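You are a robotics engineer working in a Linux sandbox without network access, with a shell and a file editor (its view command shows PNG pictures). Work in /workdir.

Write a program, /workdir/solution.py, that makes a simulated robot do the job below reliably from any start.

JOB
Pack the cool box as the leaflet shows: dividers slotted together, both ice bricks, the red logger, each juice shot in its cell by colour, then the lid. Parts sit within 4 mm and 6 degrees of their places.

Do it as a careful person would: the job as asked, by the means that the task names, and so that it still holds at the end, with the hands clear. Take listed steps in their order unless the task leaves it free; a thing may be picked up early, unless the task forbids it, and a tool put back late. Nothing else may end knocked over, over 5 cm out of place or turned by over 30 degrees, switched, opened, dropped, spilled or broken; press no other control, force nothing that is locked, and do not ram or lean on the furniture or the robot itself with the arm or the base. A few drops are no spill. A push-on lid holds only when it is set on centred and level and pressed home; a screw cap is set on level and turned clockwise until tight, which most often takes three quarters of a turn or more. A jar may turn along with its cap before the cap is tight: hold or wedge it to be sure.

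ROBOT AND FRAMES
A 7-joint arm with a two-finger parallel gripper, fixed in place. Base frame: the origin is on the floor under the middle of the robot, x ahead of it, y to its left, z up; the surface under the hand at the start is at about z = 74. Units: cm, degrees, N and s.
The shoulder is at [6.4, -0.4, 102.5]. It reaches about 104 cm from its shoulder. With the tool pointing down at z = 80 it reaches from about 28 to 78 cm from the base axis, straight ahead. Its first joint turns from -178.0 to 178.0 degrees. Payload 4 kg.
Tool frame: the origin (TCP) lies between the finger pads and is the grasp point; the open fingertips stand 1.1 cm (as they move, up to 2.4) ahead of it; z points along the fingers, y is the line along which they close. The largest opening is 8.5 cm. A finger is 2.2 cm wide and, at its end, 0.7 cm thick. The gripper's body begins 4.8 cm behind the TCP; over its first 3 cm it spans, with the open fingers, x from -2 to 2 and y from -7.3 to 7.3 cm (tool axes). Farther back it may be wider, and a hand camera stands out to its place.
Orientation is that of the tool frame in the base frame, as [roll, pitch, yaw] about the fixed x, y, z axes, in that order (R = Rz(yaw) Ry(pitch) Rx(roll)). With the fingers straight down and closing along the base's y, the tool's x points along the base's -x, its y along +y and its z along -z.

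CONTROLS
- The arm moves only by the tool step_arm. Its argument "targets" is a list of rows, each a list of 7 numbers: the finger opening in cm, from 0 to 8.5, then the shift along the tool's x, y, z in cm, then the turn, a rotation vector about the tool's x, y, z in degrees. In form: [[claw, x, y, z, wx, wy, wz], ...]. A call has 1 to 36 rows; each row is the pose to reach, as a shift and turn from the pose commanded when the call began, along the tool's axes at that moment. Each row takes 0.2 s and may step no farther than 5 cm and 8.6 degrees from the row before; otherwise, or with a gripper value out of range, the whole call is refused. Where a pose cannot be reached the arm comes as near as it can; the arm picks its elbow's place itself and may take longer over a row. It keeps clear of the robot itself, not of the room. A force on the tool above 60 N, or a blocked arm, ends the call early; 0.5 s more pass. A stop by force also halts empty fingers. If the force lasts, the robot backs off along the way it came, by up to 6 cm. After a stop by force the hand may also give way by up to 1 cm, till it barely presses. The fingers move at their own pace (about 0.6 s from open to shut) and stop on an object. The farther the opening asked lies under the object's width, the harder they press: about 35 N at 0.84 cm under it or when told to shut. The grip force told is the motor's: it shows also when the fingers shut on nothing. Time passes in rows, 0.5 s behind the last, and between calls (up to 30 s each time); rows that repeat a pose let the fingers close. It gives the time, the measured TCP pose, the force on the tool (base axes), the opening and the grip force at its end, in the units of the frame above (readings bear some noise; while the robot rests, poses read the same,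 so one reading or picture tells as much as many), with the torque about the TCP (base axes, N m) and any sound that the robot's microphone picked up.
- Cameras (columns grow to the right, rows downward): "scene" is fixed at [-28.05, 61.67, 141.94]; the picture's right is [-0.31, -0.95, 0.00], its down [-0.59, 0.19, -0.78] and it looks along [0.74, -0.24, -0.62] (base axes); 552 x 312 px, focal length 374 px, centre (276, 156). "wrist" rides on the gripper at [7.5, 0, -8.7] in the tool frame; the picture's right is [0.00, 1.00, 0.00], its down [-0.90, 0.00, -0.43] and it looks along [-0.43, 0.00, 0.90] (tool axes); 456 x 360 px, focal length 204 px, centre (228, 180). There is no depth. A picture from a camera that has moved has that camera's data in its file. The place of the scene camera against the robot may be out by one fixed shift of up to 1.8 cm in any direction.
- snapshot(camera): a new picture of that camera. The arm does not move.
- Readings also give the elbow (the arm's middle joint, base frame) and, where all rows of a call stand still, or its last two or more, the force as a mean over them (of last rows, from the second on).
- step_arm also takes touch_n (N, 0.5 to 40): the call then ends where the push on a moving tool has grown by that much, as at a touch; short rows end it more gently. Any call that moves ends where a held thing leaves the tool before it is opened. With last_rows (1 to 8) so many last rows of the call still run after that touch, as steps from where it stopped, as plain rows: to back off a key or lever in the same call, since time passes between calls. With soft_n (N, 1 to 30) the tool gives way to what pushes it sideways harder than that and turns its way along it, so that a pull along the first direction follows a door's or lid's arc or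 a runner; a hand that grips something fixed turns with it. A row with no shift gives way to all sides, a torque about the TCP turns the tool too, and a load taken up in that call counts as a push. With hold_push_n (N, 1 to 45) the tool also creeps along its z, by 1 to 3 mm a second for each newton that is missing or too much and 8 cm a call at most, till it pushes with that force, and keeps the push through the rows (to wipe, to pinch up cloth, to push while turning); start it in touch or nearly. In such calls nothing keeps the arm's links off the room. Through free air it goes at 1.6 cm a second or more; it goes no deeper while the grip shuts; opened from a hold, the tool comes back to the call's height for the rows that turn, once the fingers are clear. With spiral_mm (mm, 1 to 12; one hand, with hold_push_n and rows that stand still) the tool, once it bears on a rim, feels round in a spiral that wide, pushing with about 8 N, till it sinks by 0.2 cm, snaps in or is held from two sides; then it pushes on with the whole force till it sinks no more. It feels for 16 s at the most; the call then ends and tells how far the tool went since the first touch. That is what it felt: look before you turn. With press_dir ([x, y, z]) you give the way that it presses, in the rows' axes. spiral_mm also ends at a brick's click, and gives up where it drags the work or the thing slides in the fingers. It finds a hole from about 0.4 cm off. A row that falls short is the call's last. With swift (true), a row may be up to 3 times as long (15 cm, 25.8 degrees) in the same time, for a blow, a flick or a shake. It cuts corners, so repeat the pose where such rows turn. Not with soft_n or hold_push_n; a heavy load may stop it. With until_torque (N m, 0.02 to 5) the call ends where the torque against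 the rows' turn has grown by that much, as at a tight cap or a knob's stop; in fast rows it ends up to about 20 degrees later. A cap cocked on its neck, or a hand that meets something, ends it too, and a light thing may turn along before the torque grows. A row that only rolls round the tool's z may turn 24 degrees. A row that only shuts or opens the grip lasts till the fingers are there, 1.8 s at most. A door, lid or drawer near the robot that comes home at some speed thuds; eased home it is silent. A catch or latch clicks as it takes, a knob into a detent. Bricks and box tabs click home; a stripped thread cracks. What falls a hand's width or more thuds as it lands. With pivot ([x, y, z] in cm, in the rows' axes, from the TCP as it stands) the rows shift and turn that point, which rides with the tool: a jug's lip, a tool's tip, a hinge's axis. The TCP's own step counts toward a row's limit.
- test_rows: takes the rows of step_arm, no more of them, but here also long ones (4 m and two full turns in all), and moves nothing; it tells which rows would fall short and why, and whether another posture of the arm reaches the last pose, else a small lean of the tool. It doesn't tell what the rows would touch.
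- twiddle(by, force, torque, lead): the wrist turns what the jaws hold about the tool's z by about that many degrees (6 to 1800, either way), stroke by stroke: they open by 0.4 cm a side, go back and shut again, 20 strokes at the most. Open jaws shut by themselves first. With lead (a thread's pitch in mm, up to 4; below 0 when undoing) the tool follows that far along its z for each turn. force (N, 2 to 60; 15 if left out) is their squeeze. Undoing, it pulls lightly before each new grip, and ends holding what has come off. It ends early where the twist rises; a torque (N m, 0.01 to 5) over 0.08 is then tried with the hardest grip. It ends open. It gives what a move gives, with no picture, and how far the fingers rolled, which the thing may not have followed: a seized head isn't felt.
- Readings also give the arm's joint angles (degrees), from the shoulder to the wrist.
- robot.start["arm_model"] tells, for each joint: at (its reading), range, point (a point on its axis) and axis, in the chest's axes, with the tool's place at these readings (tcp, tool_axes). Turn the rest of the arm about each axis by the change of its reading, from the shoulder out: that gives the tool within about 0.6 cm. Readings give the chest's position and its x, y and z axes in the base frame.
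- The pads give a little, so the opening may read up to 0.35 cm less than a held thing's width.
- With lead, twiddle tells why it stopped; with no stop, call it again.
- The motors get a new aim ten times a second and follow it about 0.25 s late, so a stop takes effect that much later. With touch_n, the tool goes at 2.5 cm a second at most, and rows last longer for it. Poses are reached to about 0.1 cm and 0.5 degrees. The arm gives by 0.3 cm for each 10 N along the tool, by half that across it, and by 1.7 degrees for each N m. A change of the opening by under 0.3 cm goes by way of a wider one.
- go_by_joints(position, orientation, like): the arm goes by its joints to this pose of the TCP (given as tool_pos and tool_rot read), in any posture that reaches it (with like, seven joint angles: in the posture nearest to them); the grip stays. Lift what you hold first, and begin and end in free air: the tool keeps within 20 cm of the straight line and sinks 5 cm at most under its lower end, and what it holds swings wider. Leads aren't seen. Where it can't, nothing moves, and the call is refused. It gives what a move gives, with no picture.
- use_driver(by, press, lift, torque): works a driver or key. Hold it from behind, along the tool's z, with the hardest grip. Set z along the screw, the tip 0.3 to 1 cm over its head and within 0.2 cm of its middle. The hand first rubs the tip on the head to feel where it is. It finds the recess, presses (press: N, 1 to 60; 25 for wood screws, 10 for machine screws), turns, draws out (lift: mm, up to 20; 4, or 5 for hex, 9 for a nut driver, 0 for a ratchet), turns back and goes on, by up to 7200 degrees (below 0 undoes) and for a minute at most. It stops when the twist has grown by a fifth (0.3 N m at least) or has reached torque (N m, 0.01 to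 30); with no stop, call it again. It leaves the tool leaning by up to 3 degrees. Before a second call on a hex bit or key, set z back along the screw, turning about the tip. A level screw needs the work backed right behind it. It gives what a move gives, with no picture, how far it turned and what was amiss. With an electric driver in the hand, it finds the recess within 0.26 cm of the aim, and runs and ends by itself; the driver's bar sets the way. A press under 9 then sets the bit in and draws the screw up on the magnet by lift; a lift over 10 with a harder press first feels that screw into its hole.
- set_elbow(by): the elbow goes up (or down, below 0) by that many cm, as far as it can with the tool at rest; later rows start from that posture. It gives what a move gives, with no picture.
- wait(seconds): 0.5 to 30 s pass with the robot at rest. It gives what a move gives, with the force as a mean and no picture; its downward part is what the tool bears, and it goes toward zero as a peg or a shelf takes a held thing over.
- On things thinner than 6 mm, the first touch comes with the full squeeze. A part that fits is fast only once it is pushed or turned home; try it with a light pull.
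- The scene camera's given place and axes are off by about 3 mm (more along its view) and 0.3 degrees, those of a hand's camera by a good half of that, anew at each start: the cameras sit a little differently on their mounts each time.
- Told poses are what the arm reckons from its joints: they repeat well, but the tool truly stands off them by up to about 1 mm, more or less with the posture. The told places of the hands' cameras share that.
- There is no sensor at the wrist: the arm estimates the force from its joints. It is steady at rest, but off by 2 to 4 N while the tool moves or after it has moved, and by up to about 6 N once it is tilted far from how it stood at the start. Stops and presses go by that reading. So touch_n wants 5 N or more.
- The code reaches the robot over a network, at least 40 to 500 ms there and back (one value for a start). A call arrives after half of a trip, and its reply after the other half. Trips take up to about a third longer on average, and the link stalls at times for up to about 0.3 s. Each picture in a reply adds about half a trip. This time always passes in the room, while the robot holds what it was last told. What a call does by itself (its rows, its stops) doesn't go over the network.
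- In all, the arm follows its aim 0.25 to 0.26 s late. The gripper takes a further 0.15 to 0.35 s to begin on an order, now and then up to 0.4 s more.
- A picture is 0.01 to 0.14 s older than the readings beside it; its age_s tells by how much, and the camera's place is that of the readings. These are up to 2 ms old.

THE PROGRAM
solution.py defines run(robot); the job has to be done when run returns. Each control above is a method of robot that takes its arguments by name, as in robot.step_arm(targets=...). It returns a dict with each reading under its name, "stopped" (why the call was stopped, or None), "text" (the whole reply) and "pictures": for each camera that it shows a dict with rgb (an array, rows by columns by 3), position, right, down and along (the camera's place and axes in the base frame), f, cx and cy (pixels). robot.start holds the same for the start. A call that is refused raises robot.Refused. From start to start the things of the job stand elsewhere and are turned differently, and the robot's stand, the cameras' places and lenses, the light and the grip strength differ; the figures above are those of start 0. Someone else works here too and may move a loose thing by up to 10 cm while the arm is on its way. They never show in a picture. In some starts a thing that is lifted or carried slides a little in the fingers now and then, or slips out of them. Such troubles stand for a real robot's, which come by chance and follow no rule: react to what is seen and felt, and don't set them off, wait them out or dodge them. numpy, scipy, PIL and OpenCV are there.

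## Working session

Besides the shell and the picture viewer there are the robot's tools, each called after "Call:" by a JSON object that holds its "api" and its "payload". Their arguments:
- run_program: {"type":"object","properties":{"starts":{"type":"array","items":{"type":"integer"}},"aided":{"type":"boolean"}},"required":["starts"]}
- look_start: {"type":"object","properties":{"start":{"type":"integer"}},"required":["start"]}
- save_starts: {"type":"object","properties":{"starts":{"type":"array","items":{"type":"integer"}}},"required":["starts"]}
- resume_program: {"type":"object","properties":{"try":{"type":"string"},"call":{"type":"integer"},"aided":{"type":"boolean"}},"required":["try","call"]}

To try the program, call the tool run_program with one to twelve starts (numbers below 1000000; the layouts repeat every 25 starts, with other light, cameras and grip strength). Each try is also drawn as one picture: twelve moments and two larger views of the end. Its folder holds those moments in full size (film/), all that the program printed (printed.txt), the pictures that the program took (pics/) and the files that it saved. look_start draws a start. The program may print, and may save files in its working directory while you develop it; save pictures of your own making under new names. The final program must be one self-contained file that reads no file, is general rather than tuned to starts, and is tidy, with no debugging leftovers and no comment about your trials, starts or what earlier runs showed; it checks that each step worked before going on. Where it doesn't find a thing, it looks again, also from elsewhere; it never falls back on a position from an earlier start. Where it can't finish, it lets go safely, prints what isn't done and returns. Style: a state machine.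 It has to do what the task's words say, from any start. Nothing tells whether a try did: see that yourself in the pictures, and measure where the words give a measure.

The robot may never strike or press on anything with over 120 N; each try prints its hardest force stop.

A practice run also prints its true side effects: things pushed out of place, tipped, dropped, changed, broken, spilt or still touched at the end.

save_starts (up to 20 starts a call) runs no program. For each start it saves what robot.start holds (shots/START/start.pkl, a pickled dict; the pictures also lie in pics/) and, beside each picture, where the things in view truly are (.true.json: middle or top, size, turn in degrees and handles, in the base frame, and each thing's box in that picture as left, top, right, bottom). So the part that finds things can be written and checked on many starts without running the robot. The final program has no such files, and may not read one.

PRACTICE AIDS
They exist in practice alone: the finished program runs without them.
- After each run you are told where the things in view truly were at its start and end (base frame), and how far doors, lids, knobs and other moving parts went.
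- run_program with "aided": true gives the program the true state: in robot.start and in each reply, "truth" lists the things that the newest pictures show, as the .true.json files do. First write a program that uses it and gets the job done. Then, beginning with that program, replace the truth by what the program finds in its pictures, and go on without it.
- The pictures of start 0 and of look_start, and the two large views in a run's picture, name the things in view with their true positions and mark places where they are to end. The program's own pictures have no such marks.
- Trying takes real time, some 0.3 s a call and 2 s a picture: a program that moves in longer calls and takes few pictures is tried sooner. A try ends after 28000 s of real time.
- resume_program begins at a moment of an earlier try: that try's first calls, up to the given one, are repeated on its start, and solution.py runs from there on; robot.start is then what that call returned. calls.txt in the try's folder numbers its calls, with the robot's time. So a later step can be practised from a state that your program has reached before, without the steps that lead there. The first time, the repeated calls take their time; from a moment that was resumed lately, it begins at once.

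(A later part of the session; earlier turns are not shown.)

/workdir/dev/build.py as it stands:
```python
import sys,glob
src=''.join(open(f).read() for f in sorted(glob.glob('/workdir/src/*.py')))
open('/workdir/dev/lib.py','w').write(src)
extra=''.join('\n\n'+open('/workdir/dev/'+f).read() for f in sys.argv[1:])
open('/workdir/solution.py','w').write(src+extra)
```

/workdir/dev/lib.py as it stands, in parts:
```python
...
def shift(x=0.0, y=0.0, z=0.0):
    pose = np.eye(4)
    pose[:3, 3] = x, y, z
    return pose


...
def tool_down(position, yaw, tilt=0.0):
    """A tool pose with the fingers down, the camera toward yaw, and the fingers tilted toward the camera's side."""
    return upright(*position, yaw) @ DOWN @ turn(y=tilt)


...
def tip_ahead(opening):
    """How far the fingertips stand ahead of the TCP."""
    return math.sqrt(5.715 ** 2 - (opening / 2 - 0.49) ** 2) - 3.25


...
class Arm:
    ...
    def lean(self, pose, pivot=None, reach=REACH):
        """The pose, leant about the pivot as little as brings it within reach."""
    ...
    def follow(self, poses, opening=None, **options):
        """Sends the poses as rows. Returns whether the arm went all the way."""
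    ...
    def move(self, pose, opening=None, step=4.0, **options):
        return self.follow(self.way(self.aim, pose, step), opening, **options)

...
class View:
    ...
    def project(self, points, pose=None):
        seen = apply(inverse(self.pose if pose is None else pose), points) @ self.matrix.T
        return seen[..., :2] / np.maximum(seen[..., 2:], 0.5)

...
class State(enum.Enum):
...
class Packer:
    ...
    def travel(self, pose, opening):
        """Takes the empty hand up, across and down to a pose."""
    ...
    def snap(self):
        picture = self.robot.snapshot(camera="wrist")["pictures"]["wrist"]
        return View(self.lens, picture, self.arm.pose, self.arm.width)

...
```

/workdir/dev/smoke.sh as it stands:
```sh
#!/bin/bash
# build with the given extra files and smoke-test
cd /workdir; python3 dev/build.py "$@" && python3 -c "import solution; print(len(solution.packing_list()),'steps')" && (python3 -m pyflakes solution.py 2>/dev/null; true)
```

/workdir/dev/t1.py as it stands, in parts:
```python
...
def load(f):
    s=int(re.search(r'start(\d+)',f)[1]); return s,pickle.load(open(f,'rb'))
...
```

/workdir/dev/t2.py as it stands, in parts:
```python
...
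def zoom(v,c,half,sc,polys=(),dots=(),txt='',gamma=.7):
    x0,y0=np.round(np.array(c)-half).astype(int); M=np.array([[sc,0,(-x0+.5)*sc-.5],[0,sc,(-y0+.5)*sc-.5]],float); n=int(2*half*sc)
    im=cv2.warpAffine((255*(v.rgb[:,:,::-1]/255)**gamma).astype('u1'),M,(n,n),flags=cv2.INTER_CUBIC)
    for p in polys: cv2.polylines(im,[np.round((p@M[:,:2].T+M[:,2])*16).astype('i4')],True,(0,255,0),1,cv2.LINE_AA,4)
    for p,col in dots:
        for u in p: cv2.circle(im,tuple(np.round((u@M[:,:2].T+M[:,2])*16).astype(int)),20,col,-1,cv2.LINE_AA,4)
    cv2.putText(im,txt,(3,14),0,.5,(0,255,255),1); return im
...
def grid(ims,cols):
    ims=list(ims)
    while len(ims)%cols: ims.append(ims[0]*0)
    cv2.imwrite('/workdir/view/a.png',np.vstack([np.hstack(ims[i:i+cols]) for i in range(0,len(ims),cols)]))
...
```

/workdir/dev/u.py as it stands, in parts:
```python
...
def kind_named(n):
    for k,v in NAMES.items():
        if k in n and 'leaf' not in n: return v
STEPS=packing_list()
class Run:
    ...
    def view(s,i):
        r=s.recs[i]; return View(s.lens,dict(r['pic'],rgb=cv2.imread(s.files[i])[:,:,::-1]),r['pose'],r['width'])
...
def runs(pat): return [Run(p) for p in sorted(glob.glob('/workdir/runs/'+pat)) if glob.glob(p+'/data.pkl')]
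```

Call:
{"api": "run_program", "payload": {"starts": [200,201,202,203,204,205,207,208,209,221], "aided": true}}

```text
start 200: the program ran to its end; ended at 258 s after 130 calls; force stops 0; side effects: none; picture: runs/026_start200/film.png
truly, at the start (base frame, cm): white cool box middle [47.2, 42.0, 79.7], turned -114.0 degrees; white foam lid middle [40.3, 75.5, 76.1], turned -53.0 degrees; long card divider middle [24.7, 59.9, 77.9], turned -38.0 degrees; short card divider middle [18.0, 60.7, 77.9], turned -38.0 degrees; short card divider middle [27.0, 53.6, 77.9], turned -38.0 degrees; short card divider middle [15.8, 57.8, 77.9], turned -38.0 degrees; red temperature logger middle [27.8, 47.4, 78.9], turned 32.0 degrees; blue ice brick middle [70.7, 28.0, 78.8], turned -45.0 degrees; blue ice brick middle [75.0, 32.2, 78.8], turned -45.0 degrees; orange juice shot middle [63.5, 24.7, 78.6], turned -45.0 degrees; green juice shot middle [54.4, 23.6, 78.6], turned -8.0 degrees; green juice shot middle [67.5, 20.8, 78.6], turned 29.0 degrees; orange juice shot middle [66.3, 11.7, 78.6], turned 66.0 degrees; purple juice shot middle [58.4, 19.7, 78.6], turned 103.0 degrees; orange juice shot middle [62.4, 15.7, 78.6], turned 140.0 degrees; orange juice shot middle [59.5, 28.7, 78.6], turned 177.0 degrees
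truly, at the end (base frame, cm): white cool box middle [47.2, 42.0, 79.7], turned -114.0 degrees; white foam lid middle [40.3, 75.5, 76.1], turned -53.0 degrees; long card divider middle [24.8, 59.9, 77.9], turned -38.0 degrees; short card divider middle [18.0, 60.7, 77.9], turned -38.0 degrees; short card divider middle [27.0, 53.6, 77.9], turned -38.0 degrees; short card divider middle [15.8, 57.8, 77.9], turned -38.0 degrees; red temperature logger middle [29.7, 41.6, 74.8], turned -21.0 degrees; blue ice brick middle [70.7, 28.0, 78.8], turned -45.0 degrees; blue ice brick middle [75.0, 32.3, 78.8], turned -45.0 degrees; orange juice shot middle [63.4, 24.8, 78.6], turned -53.0 degrees; green juice shot middle [54.4, 23.6, 78.6], turned -8.0 degrees; green juice shot middle [67.5, 20.8, 78.6], turned 29.0 degrees; orange juice shot middle [66.3, 11.7, 78.6], turned 66.0 degrees; purple juice shot middle [58.6, 19.9, 78.6], turned 104.0 degrees; orange juice shot middle [62.4, 15.7, 78.6], turned 140.0 degrees; purple juice shot middle [67.1, 3.6, 78.2], turned -47.0 degrees
0 n 6 off 0.1 tilt 0 z [74.8, 81.0] | 4 n 4 off 0.2 tilt 0 z [74.4, 83.2] | 6 n 8 off 6.0 tilt 90 z [74.0, 75.6] | 7 n 7 off 0.5 tilt 0 z [74.4, 82.9] | 8 n 4 off 0.2 tilt 0 z [74.4, 82.9] | 9 n 10 off 1.6 tilt 108 z [73.6, 80.5] | The cool box is packed and shut.
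notes X27:heard'] X53:heard'] X78:heard'] X104:heard'] | t 257.5 calls 130 fmax 4

start 201: the program ran to its end; ended at 243 s after 142 calls; force stops 0; side effects: none; picture: runs/026_start201/film.png
truly, at the start (base frame, cm): white cool box middle [38.8, 47.9, 79.7], turned -128.0 degrees; white foam lid middle [31.3, 80.3, 76.1], turned 36.0 degrees; long card divider middle [17.8, 67.1, 77.9], turned -39.0 degrees; short card divider middle [11.2, 68.0, 77.9], turned -39.0 degrees; short card divider middle [20.0, 60.7, 77.9], turned -39.0 degrees; short card divider middle [8.9, 65.2, 77.9], turned -39.0 degrees; red temperature logger middle [16.4, 58.6, 78.9], turned 75.0 degrees; blue ice brick middle [63.6, 35.1, 78.8], turned -45.0 degrees; blue ice brick middle [67.9, 39.3, 78.8], turned -45.0 degrees; orange juice shot middle [56.4, 31.8, 78.6], turned -45.0 degrees; green juice shot middle [45.8, 30.4, 78.6], turned 32.0 degrees; green juice shot middle [60.4, 27.9, 78.6], turned 29.0 degrees; orange juice shot middle [59.3, 18.8, 78.6], turned 66.0 degrees; purple juice shot middle [46.8, 20.8, 78.2], turned 83.0 degrees; orange juice shot middle [55.3, 22.8, 78.6], turned 140.0 degrees; orange juice shot middle [52.5, 35.8, 78.6], turned 177.0 degrees
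truly, at the end (base frame, cm): white cool box middle [38.7, 47.9, 79.7], turned -127.0 degrees; white foam lid middle [31.3, 80.3, 76.1], turned 36.0 degrees; long card divider middle [37.9, 46.9, 78.7], turned -127.0 degrees; short card divider middle [18.3, 68.9, 75.8], turned -39.0 degrees; short card divider middle [20.0, 60.7, 77.9], turned -39.0 degrees; short card divider middle [3.0, 61.9, 74.1], turned 127.0 degrees; red temperature logger middle [16.4, 58.6, 78.9], turned 75.0 degrees; blue ice brick middle [63.6, 35.1, 78.8], turned -45.0 degrees; blue ice brick middle [63.7, 40.0, 80.0], turned -55.0 degrees; orange juice shot middle [56.7, 31.8, 78.6], turned -54.0 degrees; green juice shot middle [45.8, 30.4, 78.6], turned 32.0 degrees; green juice shot middle [60.6, 27.9, 78.6], turned 28.0 degrees; orange juice shot middle [59.3, 18.8, 78.6], turned 66.0 degrees; purple juice shot middle [46.8, 20.8, 78.2], turned 83.0 degrees; orange juice shot middle [55.3, 22.8, 78.6], turned 140.0 degrees; orange juice shot middle [52.5, 35.8, 78.6], turned 177.0 degrees
1 n 5 off 0.0 tilt 0 z [74.8, 81.0] | 2 n 10 off 12.0 tilt 0 z [74.8, 81.0] | 3 n 9 off 7.3 tilt 122 z [74.0, 77.5] | 4 n 9 off 4.2 tilt 1 z [75.6, 84.4] | 8 n 4 off 0.3 tilt 0 z [74.4, 82.9] | 12 n 5 off 0.3 tilt 0 z [74.4, 82.9] | The cool box is packed and shut.
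notes X64:heard'] X77:heard'] X102:heard'] | t 243.3 calls 142 fmax 5

start 202: the program ran to its end; ended at 229 s after 126 calls; force stops 0; side effects: cool logger on the floor; picture: runs/026_start202/film.png
truly, at the start (base frame, cm): white cool box middle [51.4, 51.3, 79.7], turned 48.0 degrees; white foam lid middle [39.2, 77.0, 76.1], turned 85.0 degrees; long card divider middle [24.8, 65.8, 77.9], turned -45.0 degrees; short card divider middle [18.2, 67.3, 77.9], turned -45.0 degrees; short card divider middle [26.3, 59.3, 77.9], turned -45.0 degrees; short card divider middle [15.7, 64.8, 77.9], turned -45.0 degrees; red temperature logger middle [29.1, 51.6, 78.1], turned -136.0 degrees; blue ice brick middle [70.7, 35.1, 78.8], turned -45.0 degrees; blue ice brick middle [75.0, 39.3, 78.8], turned -45.0 degrees; orange juice shot middle [63.5, 31.8, 78.6], turned -45.0 degrees; green juice shot middle [44.0, 32.4, 78.2], turned -84.0 degrees; green juice shot middle [67.5, 27.9, 78.6], turned 29.0 degrees; orange juice shot middle [56.3, 18.5, 78.2], turned 72.0 degrees; purple juice shot middle [58.4, 26.7, 78.6], turned 103.0 degrees; orange juice shot middle [62.4, 22.8, 78.6], turned 140.0 degrees; orange juice shot middle [59.5, 35.8, 78.6], turned 177.0 degrees
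truly, at the end (base frame, cm): white cool box middle [51.4, 51.3, 79.7], turned 48.0 degrees; white foam lid middle [39.2, 77.0, 76.1], turned 85.0 degrees; long card divider middle [26.0, 64.4, 76.3], turned -46.0 degrees; short card divider middle [18.0, 67.1, 77.9], turned -45.0 degrees; short card divider middle [26.1, 59.1, 77.9], turned -45.0 degrees; short card divider middle [15.7, 64.8, 77.9], turned -45.0 degrees; red temperature logger middle [-31.7, -6.7, 0.8], turned -119.0 degrees; blue ice brick middle [71.4, 35.7, 78.8], turned -45.0 degrees; blue ice brick middle [69.6, 42.5, 80.0], turned -25.0 degrees; orange juice shot middle [63.3, 32.3, 78.6], turned -55.0 degrees; green juice shot middle [44.0, 32.4, 78.2], turned -84.0 degrees; green juice shot middle [67.4, 27.8, 78.6], turned 29.0 degrees; orange juice shot middle [56.3, 18.5, 78.2], turned 72.0 degrees; purple juice shot middle [58.4, 26.7, 78.6], turned 103.0 degrees; orange juice shot middle [62.4, 22.8, 78.6], turned 140.0 degrees; orange juice shot middle [59.8, 36.7, 78.6], turned 167.0 degrees
0 n 8 off 1.9 tilt 90 z [76.2, 76.5] | 4 n 10 off 6.3 tilt 0 z [75.6, 84.4] | 6 n 7 off 84.3 tilt 90 z [0.0, 1.6] | 7 n 10 off 14.6 tilt 0 z [74.4, 82.9] | 8 n 7 off 0.5 tilt 0 z [74.4, 82.9] | 9 n 8 off 0.9 tilt 0 z [74.4, 82.9] | The cool box is packed and shut.
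notes X26:heard'] X51:heard'] X64:heard'] X65:heard'] X68:out of reach X70:out of reach X72:out of reach X74:out of reach X98:heard'] X111:heard'] | t 228.6 calls 126 fmax 3

start 203: the program ran to its end; ended at 247 s after 166 calls; force stops 0; side effects: ice brick was dropped, not set down; shot orange was dropped, not set down; shot orange was dropped, not set down; shot purple was dropped, not set down; picture: runs/026_start203/film.png
truly, at the start (base frame, cm): white cool box middle [51.0, 49.6, 79.7], turned 40.0 degrees; white foam lid middle [38.4, 77.7, 76.1], turned -169.0 degrees; long card divider middle [21.2, 63.9, 77.9], turned -45.0 degrees; short card divider middle [14.6, 65.3, 77.9], turned -45.0 degrees; short card divider middle [22.7, 57.3, 77.9], turned -45.0 degrees; short card divider middle [12.1, 62.7, 77.9], turned -45.0 degrees; red temperature logger middle [29.8, 47.5, 78.1], turned 147.0 degrees; blue ice brick middle [67.2, 31.5, 78.8], turned -45.0 degrees; blue ice brick middle [71.4, 35.8, 78.8], turned -45.0 degrees; orange juice shot middle [60.0, 28.3, 78.6], turned -45.0 degrees; green juice shot middle [47.9, 19.7, 78.2], turned -70.0 degrees; green juice shot middle [63.9, 24.3, 78.6], turned 29.0 degrees; orange juice shot middle [65.2, 9.1, 78.2], turned -41.0 degrees; purple juice shot middle [54.9, 23.2, 78.6], turned 103.0 degrees; orange juice shot middle [58.8, 19.2, 78.6], turned 140.0 degrees; orange juice shot middle [56.0, 32.2, 78.6], turned 177.0 degrees
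truly, at the end (base frame, cm): white cool box middle [51.0, 49.6, 79.7], turned 40.0 degrees; white foam lid middle [38.4, 77.7, 76.1], turned -169.0 degrees; long card divider middle [31.5, 61.7, 75.7], turned -59.0 degrees; short card divider middle [14.6, 65.3, 77.9], turned -45.0 degrees; short card divider middle [22.7, 57.3, 77.9], turned -45.0 degrees; short card divider middle [12.0, 62.7, 77.9], turned -45.0 degrees; red temperature logger middle [29.8, 47.6, 78.1], turned 147.0 degrees; blue ice brick middle [67.2, 31.5, 78.8], turned -45.0 degrees; blue ice brick middle [73.5, 41.4, 76.0], turned -45.0 degrees; orange juice shot middle [62.9, 26.2, 77.5], turned -117.0 degrees; green juice shot middle [47.9, 19.7, 78.2], turned -70.0 degrees; green juice shot middle [69.7, 23.7, 76.2], turned 83.0 degrees; orange juice shot middle [69.1, 5.5, 75.9], turned 42.0 degrees; purple juice shot middle [60.4, 22.6, 76.2], turned 82.0 degrees; orange juice shot middle [58.8, 19.1, 78.6], turned 140.0 degrees; orange juice shot middle [56.0, 32.2, 78.6], turned 177.0 degrees
0 n 10 off 10.6 tilt 87 z [74.0, 77.3] | 4 n 8 off 5.9 tilt 106 z [73.8, 78.2] | 6 n 5 off 0.0 tilt 0 z [74.0, 82.2] | 7 n 7 off 5.8 tilt 90 z [73.7, 78.9] | 8 n 8 off 3.6 tilt 70 z [73.7, 81.3] | 9 n 8 off 5.3 tilt 90 z [73.7, 78.1] | The cool box is packed and shut.
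notes X27:heard'] X52:heard'] X77:heard'] X90:heard'] X115:heard'] X140:heard'] | t 247.4 calls 166 fmax 4

start 204: the program ran to its end; ended at 301 s after 181 calls; force stops 0; side effects: none; picture: runs/026_start204/film.png
truly, at the start (base frame, cm): white cool box middle [47.5, 49.1, 79.7], turned 144.0 degrees; white foam lid middle [29.9, 70.3, 76.1], turned -51.0 degrees; long card divider middle [17.7, 58.8, 77.9], turned -45.0 degrees; short card divider middle [11.2, 60.2, 77.9], turned -45.0 degrees; short card divider middle [19.2, 52.2, 77.9], turned -45.0 degrees; short card divider middle [8.6, 57.7, 77.9], turned -45.0 degrees; red temperature logger middle [27.6, 44.3, 78.1], turned -58.0 degrees; blue ice brick middle [63.6, 28.0, 78.8], turned -45.0 degrees; blue ice brick middle [67.9, 32.2, 78.8], turned -45.0 degrees; orange juice shot middle [56.4, 24.7, 78.6], turned -45.0 degrees; green juice shot middle [47.4, 23.6, 78.6], turned -8.0 degrees; green juice shot middle [59.5, 19.8, 78.6], turned -122.0 degrees; orange juice shot middle [54.4, 6.5, 78.2], turned -69.0 degrees; purple juice shot middle [39.6, 26.7, 78.2], turned -100.0 degrees; orange juice shot middle [55.3, 15.7, 78.6], turned 140.0 degrees; orange juice shot middle [52.5, 28.7, 78.6], turned 177.0 degrees
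truly, at the end (base frame, cm): white cool box middle [47.4, 49.1, 79.7], turned 144.0 degrees; white foam lid middle [29.9, 70.3, 76.1], turned -51.0 degrees; long card divider middle [46.4, 49.9, 78.7], turned 144.0 degrees; short card divider middle [26.9, 58.6, 76.2], turned -71.0 degrees; short card divider middle [30.3, 53.2, 76.1], turned 59.0 degrees; short card divider middle [18.1, 63.9, 76.5], turned 21.0 degrees; red temperature logger middle [27.6, 44.3, 78.1], turned -58.0 degrees; blue ice brick middle [63.6, 28.0, 78.8], turned -45.0 degrees; blue ice brick middle [72.0, 36.1, 76.0], turned -45.0 degrees; orange juice shot middle [51.6, 20.8, 76.3], turned -12.0 degrees; green juice shot middle [47.4, 23.6, 78.6], turned -8.0 degrees; green juice shot middle [59.6, 19.7, 78.6], turned -124.0 degrees; orange juice shot middle [54.3, 6.1, 78.2], turned -68.0 degrees; purple juice shot middle [39.6, 26.7, 78.2], turned -100.0 degrees; orange juice shot middle [54.9, 11.8, 78.3], turned 151.0 degrees; orange juice shot middle [52.5, 28.7, 78.6], turned 177.0 degrees
1 n 13 off 15.7 tilt 65 z [74.0, 78.3] | 2 n 10 off 11.8 tilt 3 z [74.8, 81.0] | 3 n 13 off 11.3 tilt 98 z [74.0, 78.2] | 4 n 7 off 5.6 tilt 105 z [73.8, 78.1] | 8 n 8 off 6.3 tilt 90 z [73.7, 78.9] | 12 n 4 off 0.0 tilt 0 z [74.4, 82.9] | The cool box is packed and shut.
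notes X54:heard'] X117:heard'] X142:heard'] | t 300.5 calls 181 fmax 3

start 205: the program ran to its end; ended at 369 s after 231 calls; force stops 0; side effects: divider short on the floor; picture: runs/026_start205/film.png
truly, at the start (base frame, cm): white cool box middle [48.8, 43.1, 79.7], turned -129.0 degrees; white foam lid middle [39.5, 69.7, 76.1], turned 50.0 degrees; long card divider middle [24.8, 58.8, 77.9], turned -45.0 degrees; short card divider middle [18.2, 60.2, 77.9], turned -45.0 degrees; short card divider middle [26.3, 52.2, 77.9], turned -45.0 degrees; short card divider middle [15.7, 57.7, 77.9], turned -45.0 degrees; red temperature logger middle [34.1, 46.7, 78.1], turned -102.0 degrees; blue ice brick middle [70.7, 28.0, 78.8], turned -45.0 degrees; blue ice brick middle [75.0, 32.2, 78.8], turned -45.0 degrees; orange juice shot middle [63.5, 24.7, 78.6], turned -45.0 degrees; green juice shot middle [54.4, 23.6, 78.6], turned -8.0 degrees; green juice shot middle [67.5, 20.8, 78.6], turned 29.0 degrees; orange juice shot middle [75.3, 6.2, 78.2], turned -61.0 degrees; purple juice shot middle [58.4, 19.7, 78.6], turned 103.0 degrees; orange juice shot middle [54.9, 12.7, 78.2], turned 98.0 degrees; orange juice shot middle [59.5, 28.7, 78.6], turned 177.0 degrees
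truly, at the end (base frame, cm): white cool box middle [48.8, 43.1, 79.7], turned -129.0 degrees; white foam lid middle [39.5, 69.7, 76.1], turned 50.0 degrees; long card divider middle [48.0, 42.1, 78.7], turned -129.0 degrees; short card divider middle [19.8, 55.9, 76.3], turned -72.0 degrees; short card divider middle [26.4, 52.7, 77.9], turned -44.0 degrees; short card divider middle [0.8, 54.6, 0.1], turned -1.0 degrees; red temperature logger middle [34.1, 46.7, 78.1], turned -102.0 degrees; blue ice brick middle [70.7, 28.0, 78.8], turned -45.0 degrees; blue ice brick middle [75.1, 32.2, 78.8], turned -45.0 degrees; orange juice shot middle [65.5, 24.1, 78.6], turned -76.0 degrees; green juice shot middle [54.5, 23.6, 78.6], turned -8.0 degrees; green juice shot middle [67.5, 20.8, 78.6], turned 29.0 degrees; orange juice shot middle [75.3, 6.2, 78.2], turned -61.0 degrees; purple juice shot middle [58.4, 19.7, 78.6], turned 103.0 degrees; orange juice shot middle [54.9, 12.7, 78.2], turned 98.0 degrees; orange juice shot middle [59.5, 28.7, 78.6], turned 177.0 degrees
1 n 11 off 11.4 tilt 5 z [74.8, 81.0] | 2 n 5 off 4.5 tilt 90 z [76.2, 76.5] | 3 n 7 off 25.8 tilt 90 z [0.0, 0.3] | 4 n 7 off 0.1 tilt 0 z [74.4, 83.2] | 8 n 8 off 2.1 tilt 0 z [74.4, 82.9] | Not done: green juice shot, green juice shot, orange juice shot, lid
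notes X50:heard'] X76:heard'] X125:heard'] 12:PICK>LOCATE@150 12:PICK>LOCATE@160 12:PICK>LOCATE@170 12:PICK>LOCATE@180 12:PICK>LOCATE@190 12:PICK>LOCATE@200 12:PICK>LOCATE@210 12:PICK>LOCATE@220 12:PICK>FINISH@230 | t 368.6 calls 231 fmax 4

start 207: the program ran to its end; ended at 333 s after 181 calls; force stops 0; side effects: none; picture: runs/026_start207/film.png
truly, at the start (base frame, cm): white cool box middle [50.4, 42.0, 79.7], turned 51.0 degrees; white foam lid middle [34.1, 65.0, 76.1], turned 147.0 degrees; long card divider middle [21.1, 56.3, 77.9], turned -40.0 degrees; short card divider middle [14.4, 57.2, 77.9], turned -40.0 degrees; short card divider middle [23.2, 49.9, 77.9], turned -40.0 degrees; short card divider middle [12.1, 54.5, 77.9], turned -40.0 degrees; red temperature logger middle [34.4, 34.4, 78.1], turned -174.0 degrees; blue ice brick middle [66.1, 24.2, 78.8], turned -46.0 degrees; blue ice brick middle [70.4, 28.3, 78.8], turned -46.0 degrees; orange juice shot middle [58.9, 21.0, 78.6], turned -46.0 degrees; green juice shot middle [49.8, 20.0, 78.6], turned -9.0 degrees; green juice shot middle [64.4, 14.0, 78.6], turned -52.0 degrees; orange juice shot middle [77.8, 3.3, 78.2], turned -37.0 degrees; purple juice shot middle [53.7, 16.0, 78.6], turned 102.0 degrees; orange juice shot middle [57.6, 12.0, 78.6], turned 139.0 degrees; orange juice shot middle [55.0, 25.0, 78.6], turned 176.0 degrees
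truly, at the end (base frame, cm): white cool box middle [50.5, 42.1, 79.7], turned 51.0 degrees; white foam lid middle [34.1, 65.0, 76.1], turned 147.0 degrees; long card divider middle [51.2, 43.1, 78.7], turned -129.0 degrees; short card divider middle [20.9, 60.1, 75.7], turned -40.0 degrees; short card divider middle [23.7, 50.7, 77.9], turned -40.0 degrees; short card divider middle [18.4, 54.2, 77.9], turned -40.0 degrees; red temperature logger middle [34.4, 34.4, 78.1], turned -174.0 degrees; blue ice brick middle [66.1, 24.2, 78.8], turned -46.0 degrees; blue ice brick middle [70.4, 28.3, 78.8], turned -46.0 degrees; orange juice shot middle [58.9, 21.0, 78.6], turned -46.0 degrees; green juice shot middle [49.8, 20.0, 78.6], turned -9.0 degrees; green juice shot middle [64.4, 14.0, 78.6], turned -52.0 degrees; orange juice shot middle [77.8, 3.3, 78.2], turned -37.0 degrees; purple juice shot middle [53.7, 16.0, 78.6], turned 102.0 degrees; orange juice shot middle [57.6, 12.0, 78.6], turned 139.0 degrees; orange juice shot middle [55.0, 25.0, 78.6], turned 176.0 degrees
1 n 9 off 6.3 tilt 122 z [74.0, 77.5] | 2 n 10 off 7.1 tilt 31 z [74.8, 82.0] | Not done: short divider, ice brick, ice brick, logger, purple juice shot, orange juice shot, orange juice shot, purple juice shot, orange juice shot, green juice shot, green juice shot, orange juice shot, lid
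notes X49:heard'] X74:heard'] 3:PICK>LOCATE@98 3:PICK>LOCATE@108 3:PICK>LOCATE@118 3:PICK>LOCATE@128 3:PICK>LOCATE@138 3:PICK>LOCATE@148 3:PICK>LOCATE@158 3:PICK>LOCATE@169 3:PICK>FINISH@180 | t 332.9 calls 181 fmax 9

start 208: the program ran to its end; ended at 305 s after 168 calls; force stops 0; side effects: none; picture: runs/026_start208/film.png
truly, at the start (base frame, cm): white cool box middle [57.3, 42.9, 79.7], turned 28.0 degrees; white foam lid middle [40.4, 61.6, 76.1], turned 54.0 degrees; long card divider middle [22.9, 51.0, 77.9], turned -48.0 degrees; short card divider middle [16.4, 52.9, 77.9], turned -48.0 degrees; short card divider middle [24.0, 44.4, 77.9], turned -48.0 degrees; short card divider middle [13.7, 50.5, 77.9], turned -48.0 degrees; red temperature logger middle [32.9, 35.2, 78.1], turned 93.0 degrees; blue ice brick middle [70.7, 20.9, 78.8], turned -45.0 degrees; blue ice brick middle [75.0, 25.2, 78.8], turned -45.0 degrees; orange juice shot middle [63.5, 17.7, 78.6], turned -45.0 degrees; green juice shot middle [54.4, 16.5, 78.6], turned -8.0 degrees; green juice shot middle [66.6, 8.9, 78.6], turned 2.0 degrees; orange juice shot middle [77.9, -5.1, 78.2], turned -6.0 degrees; purple juice shot middle [58.4, 12.6, 78.6], turned 103.0 degrees; orange juice shot middle [57.7, 2.8, 78.2], turned -52.0 degrees; orange juice shot middle [60.2, 23.1, 78.6], turned -108.0 degrees
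truly, at the end (base frame, cm): white cool box middle [55.6, 46.1, 79.7], turned 28.0 degrees; white foam lid middle [40.4, 61.6, 76.1], turned 54.0 degrees; long card divider middle [30.0, 50.5, 76.5], turned -62.0 degrees; short card divider middle [16.4, 52.9, 77.9], turned -48.0 degrees; short card divider middle [24.0, 44.4, 77.9], turned -48.0 degrees; short card divider middle [13.7, 50.5, 77.9], turned -48.0 degrees; red temperature logger middle [38.6, 42.2, 74.8], turned -30.0 degrees; blue ice brick middle [70.8, 20.8, 78.8], turned -44.0 degrees; blue ice brick middle [70.0, 31.7, 76.6], turned 0.0 degrees; green juice shot middle [54.4, 16.5, 78.6], turned -8.0 degrees; green juice shot middle [66.6, 8.9, 78.6], turned 2.0 degrees; orange juice shot middle [77.9, -5.1, 78.2], turned -6.0 degrees; purple juice shot middle [60.1, 17.5, 76.3], turned 57.0 degrees; orange juice shot middle [56.5, 11.7, 78.6], turned -60.0 degrees; orange juice shot middle [60.3, 23.1, 78.6], turned -108.0 degrees; purple juice shot middle [83.8, 2.8, 78.2], turned 33.0 degrees
0 n 10 off 9.7 tilt 77 z [74.0, 78.2] | 4 n 10 off 8.2 tilt 90 z [75.6, 77.6] | 6 n 9 off 9.0 tilt 90 z [74.0, 75.6] | 7 n 10 off 4.0 tilt 90 z [74.3, 78.2] | 8 n 10 off 18.0 tilt 90 z [73.4, 78.4] | 9 n 10 off 8.9 tilt 0 z [74.4, 82.9] | The cool box is packed and shut.
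notes X29:heard'] X79:heard'] X104:heard'] | t 304.6 calls 168 fmax 4

start 209: the program ran to its end; ended at 226 s after 145 calls; force stops 0; side effects: none; picture: runs/026_start209/film.png
truly, at the start (base frame, cm): white cool box middle [54.9, 46.6, 79.7], turned 49.0 degrees; white foam lid middle [39.4, 69.1, 76.1], turned -51.0 degrees; long card divider middle [23.3, 58.0, 77.9], turned -44.0 degrees; short card divider middle [16.7, 59.3, 77.9], turned -44.0 degrees; short card divider middle [24.9, 51.4, 77.9], turned -44.0 degrees; short card divider middle [14.2, 56.7, 77.9], turned -44.0 degrees; red temperature logger middle [34.2, 41.8, 78.1], turned 95.0 degrees; blue ice brick middle [70.7, 28.0, 78.8], turned -45.0 degrees; blue ice brick middle [75.0, 32.2, 78.8], turned -45.0 degrees; orange juice shot middle [66.1, 25.7, 78.6], turned 63.0 degrees; green juice shot middle [50.8, 17.5, 78.2], turned 8.0 degrees; green juice shot middle [68.2, 18.2, 78.6], turned -37.0 degrees; orange juice shot middle [65.3, 10.4, 78.6], turned 114.0 degrees; purple juice shot middle [58.4, 19.7, 78.6], turned 103.0 degrees; orange juice shot middle [60.0, 6.5, 78.2], turned 16.0 degrees; orange juice shot middle [59.5, 28.7, 78.6], turned 177.0 degrees
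truly, at the end (base frame, cm): white cool box middle [54.9, 46.6, 79.7], turned 49.0 degrees; white foam lid middle [39.4, 69.1, 76.1], turned -51.0 degrees; long card divider middle [23.2, 58.0, 77.9], turned -44.0 degrees; short card divider middle [16.6, 59.2, 77.9], turned -43.0 degrees; short card divider middle [24.9, 51.4, 77.9], turned -43.0 degrees; short card divider middle [14.2, 56.6, 77.9], turned -43.0 degrees; red temperature logger middle [37.8, 39.0, 74.8], turned 122.0 degrees; blue ice brick middle [70.7, 28.0, 78.8], turned -45.0 degrees; blue ice brick middle [75.1, 32.1, 78.8], turned -44.0 degrees; orange juice shot middle [66.4, 26.0, 78.6], turned 66.0 degrees; green juice shot middle [50.8, 17.5, 78.2], turned 8.0 degrees; green juice shot middle [74.1, 18.7, 76.6], turned -78.0 degrees; orange juice shot middle [63.3, 20.5, 76.3], turned -50.0 degrees; purple juice shot middle [59.4, 15.7, 76.2], turned -135.0 degrees; orange juice shot middle [60.0, 6.5, 78.2], turned 16.0 degrees; orange juice shot middle [59.5, 28.7, 78.6], turned 177.0 degrees
0 n 6 off 0.4 tilt 0 z [74.8, 81.0] | 4 n 5 off 0.1 tilt 0 z [74.4, 83.2] | 6 n 10 off 4.3 tilt 90 z [74.0, 75.6] | 7 n 8 off 3.7 tilt 90 z [73.8, 78.7] | 8 n 5 off 0.6 tilt 0 z [74.4, 82.9] | 9 n 9 off 10.6 tilt 90 z [73.9, 78.7] | The cool box is packed and shut.
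notes X56:heard'] X81:heard'] X106:heard'] X119:heard'] | t 226.3 calls 145 fmax 5

start 221: the program ran to its end; ended at 275 s after 168 calls; force stops 0; side effects: none; picture: runs/026_start221/film.png
truly, at the start (base frame, cm): white cool box middle [58.4, 4.2, 79.7], turned -10.0 degrees; white foam lid middle [67.8, 31.3, 76.1], turned -82.0 degrees; long card divider middle [46.6, 27.8, 77.9], turned -91.0 degrees; short card divider middle [43.1, 33.6, 77.9], turned -91.0 degrees; short card divider middle [42.9, 22.2, 77.9], turned -91.0 degrees; short card divider middle [39.5, 33.7, 77.9], turned -91.0 degrees; red temperature logger middle [40.2, 23.0, 78.9], turned 75.0 degrees; blue ice brick middle [59.8, -20.2, 78.8], turned -90.0 degrees; blue ice brick middle [65.8, -20.2, 78.8], turned -90.0 degrees; orange juice shot middle [52.4, -17.4, 78.6], turned -90.0 degrees; green juice shot middle [40.0, -0.3, 78.2], turned -160.0 degrees; green juice shot middle [52.4, -23.0, 78.6], turned -16.0 degrees; orange juice shot middle [40.3, -33.7, 78.2], turned -17.0 degrees; purple juice shot middle [45.2, -17.4, 78.6], turned 58.0 degrees; orange juice shot middle [46.1, -25.1, 78.6], turned -40.0 degrees; orange juice shot middle [53.0, -10.5, 78.6], turned -102.0 degrees
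truly, at the end (base frame, cm): white cool box middle [58.5, 4.2, 79.7], turned -10.0 degrees; white foam lid middle [67.8, 31.3, 76.1], turned -82.0 degrees; long card divider middle [59.8, 4.0, 78.7], turned 170.0 degrees; short card divider middle [43.3, 32.6, 77.9], turned -91.0 degrees; short card divider middle [42.9, 22.1, 77.9], turned -91.0 degrees; short card divider middle [53.7, 21.1, 74.1], turned -93.0 degrees; red temperature logger middle [40.2, 23.0, 78.9], turned 75.0 degrees; blue ice brick middle [59.8, -20.2, 78.8], turned -90.0 degrees; blue ice brick middle [65.8, -20.1, 78.8], turned -90.0 degrees; orange juice shot middle [54.8, -17.8, 76.3], turned -162.0 degrees; green juice shot middle [40.0, -0.3, 78.2], turned -160.0 degrees; green juice shot middle [52.4, -23.1, 78.6], turned -23.0 degrees; orange juice shot middle [53.0, -10.5, 78.6], turned -102.0 degrees; purple juice shot middle [52.6, -34.2, 78.2], turned -5.0 degrees; black divider rack middle [43.0, 27.9, 75.1], turned -91.0 degrees
1 n 7 off 0.1 tilt 0 z [74.8, 81.0] | 2 n 13 off 19.0 tilt 90 z [74.0, 74.3] | 3 n 8 off 1.0 tilt 5 z [74.8, 81.0] | 4 n 10 off 0.1 tilt 0 z [74.4, 83.2] | 8 n 10 off 2.5 tilt 90 z [74.1, 78.5] | 12 n 4 off 0.1 tilt 0 z [74.4, 82.9] | The cool box is packed and shut.
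notes X66:heard'] | t 274.8 calls 168 fmax 4
```

```bash
cd /workdir/dev && cat > f0.py <<'E'
from u import *
def cases(pat='026*'):
    out=[]
    for R in runs(pat):
        for i,r in enumerate(R.recs):
            if r['name']=='first' and i+4<len(R.recs) and R.recs[i+1]['name']=='fallen':
                kind=STEPS[r['step']].kind
                c=np.mean([R.recs[j]['pic']['position'] for j in range(i+1,i+5)],axis=0)
                T=[u for j in range(i,i+5) for u in R.recs[j]['truth'] if kind_named(u['name']) is kind and u['tilt']>3]
                u=min(T,key=lambda u:np.linalg.norm((u['centre']-c)[:2]))
                if u['centre'][2]>70: out.append((R,i,kind,u))
    return out
if __name__=='__main__':
    ims=[]
    for n,(R,i,kind,u) in enumerate(cases()):
        v=R.view(i+1); ims.append(zoom(v,v.project(u['centre']),75,1.4,txt=f"{n} {R.name[9:]} {u['tilt']}",gamma=.8))
    grid(ims,7); print(len(ims))
E
python3 f0.py
```

```text
28
```

View /workdir/view/a.png

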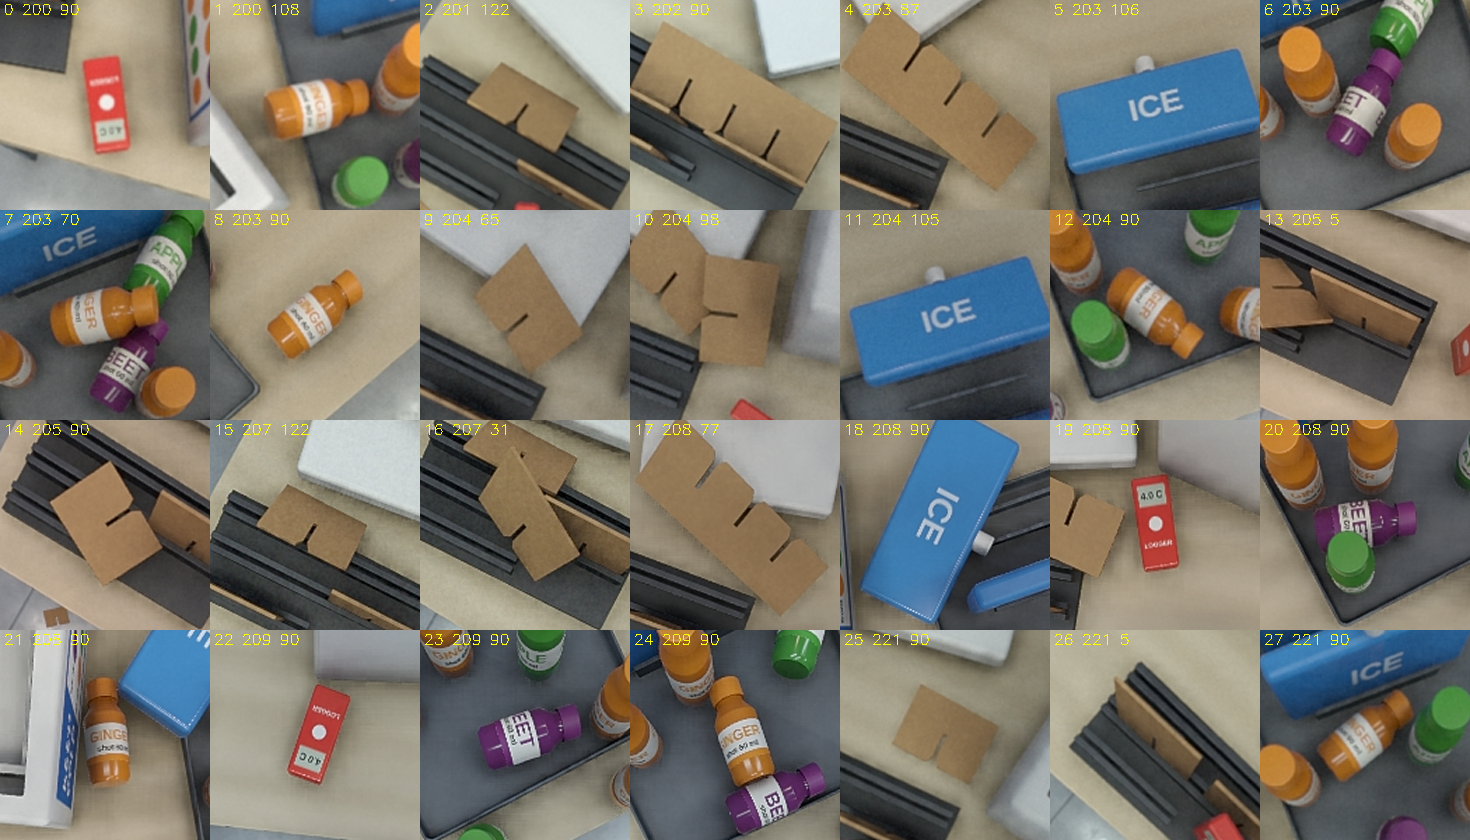

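```bash
cd /workdir/dev && python3 - <<'E'
import pickle,glob
for f in sorted(glob.glob('/workdir/runs/026*/data.pkl')):
    d=pickle.load(open(f,'rb'))
    print(f[18:26],[ (c['call'],c['step']) for c in d['cps'] if c['state']=='CHOOSE'])
E
cat > inj3.py <<'E'
RESUME=('026_start221',CALL)
def inject(p,state,k,S):
    arm=p.arm
    def show(txt):
        p.snap(); C=[u for u in S['truth'] if 'short' in u['name'] and u['tilt']>20]
        print(txt,'tcp',arm.pose[:3,3],'w',arm.width,'ff',S['last']['finger_force'],arm.force,C and {k:v for k,v in C[0].items() if k not in('name','size')})
    pose=tool_down([53.7,21.1,73.9+tip_ahead(7.2)],-93.0+180)
    p.travel(arm.lean(shift(z=4)@pose),7.2); show('over')
    arm.move(arm.lean(pose),step=.3,touch_n=6.0); show('down')
    for w in (6.6,6.1):
        arm.follow([arm.aim]*3,w); show(w)
    arm.move(arm.lean(shift(z=6)@pose),step=1.0); show('up')
    for w in (5.75,5.4,0.0):
        arm.follow([arm.aim]*3,w); show(w)
    return State.FINISH
E
```

```text
start200 [(17, 0)]
start201 [(18, 0), (41, 1)]
start202 [(16, 0)]
start203 [(17, 0)]
start204 [(20, 0), (44, 1)]
start205 [(17, 0), (40, 1)]
start207 [(16, 0), (39, 1)]
start208 [(19, 0)]
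start209 [(20, 0)]
start221 [(20, 0), (43, 1)]
```

```bash
cd /workdir/dev && python3 - <<'E'
import pickle,glob
for f in sorted(glob.glob('/workdir/runs/026*/data.pkl')):
    d=pickle.load(open(f,'rb'))
    print(f[18:26],[ (c['call'],c['step']) for c in d['cps'] if c['state']=='LOCATE'][:9], d['recs'][-1]['call'])
E
```

```text
start200 [(17, 0), (30, 4), (43, 6), (67, 7), (81, 8), (94, 9)] 129
start201 [(18, 0), (41, 1), (54, 2), (67, 3), (91, 4), (105, 8), (118, 12)] 141
start202 [(16, 0), (40, 4), (54, 6), (75, 7), (88, 8), (101, 9)] 125
start203 [(17, 0), (41, 4), (66, 6), (80, 7), (104, 8), (129, 9)] 165
start204 [(20, 0), (44, 1), (68, 2), (82, 3), (106, 4), (131, 8), (156, 12)] 180
start205 [(17, 0), (40, 1), (64, 2), (89, 3), (114, 4), (128, 8), (141, 12), (150, 12), (160, 12)] 226
start207 [(16, 0), (39, 1), (63, 2), (88, 3), (98, 3), (108, 3), (118, 3), (128, 3), (138, 3)] 175
start208 [(19, 0), (43, 4), (68, 6), (93, 7), (118, 8), (143, 9)] 167
start209 [(20, 0), (33, 4), (46, 6), (70, 7), (95, 8), (109, 9)] 144
start221 [(20, 0), (43, 1), (56, 2), (80, 3), (105, 4), (119, 8), (143, 12)] 167
```

```bash
cd /workdir/dev && sed -i 's/CALL/105/' inj3.py && ./smoke.sh log.py inj3.py
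```

```text
16 steps
```

Call:
{"api": "resume_program", "payload": {"try": "026_start221", "call": 105, "aided": true}}

```text
start 221: the program ran to its end; ended at 210 s after 18 calls; force stops 0; side effects: divider short is still touched; picture: runs/027_start221/film.png
truly, at the start (base frame, cm): white cool box middle [58.4, 4.2, 79.7], turned -10.0 degrees; white foam lid middle [67.8, 31.3, 76.1], turned -82.0 degrees; long card divider middle [46.6, 27.8, 77.9], turned -91.0 degrees; short card divider middle [43.1, 33.6, 77.9], turned -91.0 degrees; short card divider middle [42.9, 22.2, 77.9], turned -91.0 degrees; short card divider middle [39.5, 33.7, 77.9], turned -91.0 degrees; red temperature logger middle [40.2, 23.0, 78.9], turned 75.0 degrees; blue ice brick middle [59.8, -20.2, 78.8], turned -90.0 degrees; blue ice brick middle [65.8, -20.2, 78.8], turned -90.0 degrees; orange juice shot middle [52.4, -17.4, 78.6], turned -90.0 degrees; green juice shot middle [40.0, -0.3, 78.2], turned -160.0 degrees; green juice shot middle [52.4, -23.0, 78.6], turned -16.0 degrees; orange juice shot middle [40.3, -33.7, 78.2], turned -17.0 degrees; purple juice shot middle [45.2, -17.4, 78.6], turned 58.0 degrees; orange juice shot middle [46.1, -25.1, 78.6], turned -40.0 degrees; orange juice shot middle [53.0, -10.5, 78.6], turned -102.0 degrees
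truly, at the end (base frame, cm): white cool box middle [58.5, 4.2, 79.7], turned -10.0 degrees; white foam lid middle [67.8, 31.3, 76.1], turned -82.0 degrees; long card divider middle [59.8, 4.0, 78.7], turned 170.0 degrees; short card divider middle [43.3, 32.6, 77.9], turned -91.0 degrees; short card divider middle [42.9, 22.1, 77.9], turned -91.0 degrees; short card divider middle [53.6, 21.1, 104.0], turned -93.0 degrees; red temperature logger middle [40.2, 23.0, 78.9], turned 75.0 degrees; blue ice brick middle [59.8, -20.2, 78.8], turned -90.0 degrees; blue ice brick middle [65.8, -20.2, 78.8], turned -90.0 degrees; orange juice shot middle [52.4, -17.4, 78.6], turned -90.0 degrees; green juice shot middle [40.0, -0.3, 78.2], turned -160.0 degrees; green juice shot middle [52.4, -23.0, 78.6], turned -16.0 degrees; orange juice shot middle [40.3, -33.7, 78.2], turned -17.0 degrees; purple juice shot middle [45.2, -17.4, 78.6], turned 58.0 degrees; orange juice shot middle [46.1, -25.1, 78.6], turned -40.0 degrees; orange juice shot middle [53.0, -10.5, 78.6], turned -102.0 degrees
over tcp [53.68 21.09 79.43] w 7.24 ff 0.1 [-1.  -1.2 -1. ] {'centre': [53.7, 21.1, 74.1], 'yaw': -93.0, 'tilt': 90, 'foot_top_z': [74.0, 74.3]}
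down tcp [53.74 21.07 75.56] w 7.24 ff 0.2 [ 0.  -1.6  0.2] {'centre': [53.7, 21.1, 74.1], 'yaw': -93.0, 'tilt': 90, 'foot_top_z': [74.0, 74.3]}
6.6 tcp [53.78 21.11 75.72] w 6.66 ff 2.0 [ 0.3 -0.8  4.7] {'centre': [53.7, 21.1, 74.1], 'yaw': -93.0, 'tilt': 90, 'foot_top_z': [74.0, 74.3]}
6.1 tcp [53.75 21.12 75.86] w 6.19 ff 2.6 [-0.5 -2.4  4.5] {'centre': [53.7, 21.1, 74.1], 'yaw': -93.0, 'tilt': 90, 'foot_top_z': [74.0, 74.3]}
up tcp [53.58 21.08 81.04] w 6.19 ff 2.1 [ 0.1 -2.2 -0.8] {'centre': [53.6, 21.0, 79.3], 'yaw': -93.0, 'tilt': 90, 'foot_top_z': [79.2, 79.5]}
5.75 tcp [53.58 21.07 81.03] w 6.19 ff 22.0 [ 0.7 -1.7 -0.9] {'centre': [53.6, 21.0, 79.3], 'yaw': -93.0, 'tilt': 90, 'foot_top_z': [79.2, 79.5]}
5.4 tcp [53.58 21.07 81.03] w 6.19 ff 37.9 [ 0.3 -1.4 -1.2] {'centre': [53.6, 21.0, 79.3], 'yaw': -93.0, 'tilt': 90, 'foot_top_z': [79.2, 79.5]}
0.0 tcp [53.58 21.07 81.03] w 6.19 ff 37.6 [ 0.5 -0.5 -1.1] {'centre': [53.6, 21.0, 79.3], 'yaw': -93.0, 'tilt': 90, 'foot_top_z': [79.2, 79.5]}
Not done: ice brick, ice brick, logger, purple juice shot, orange juice shot, orange juice shot, purple juice shot, orange juice shot, green juice shot, green juice shot, orange juice shot, lid
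notes | t 210.2 calls 123 fmax 5
```

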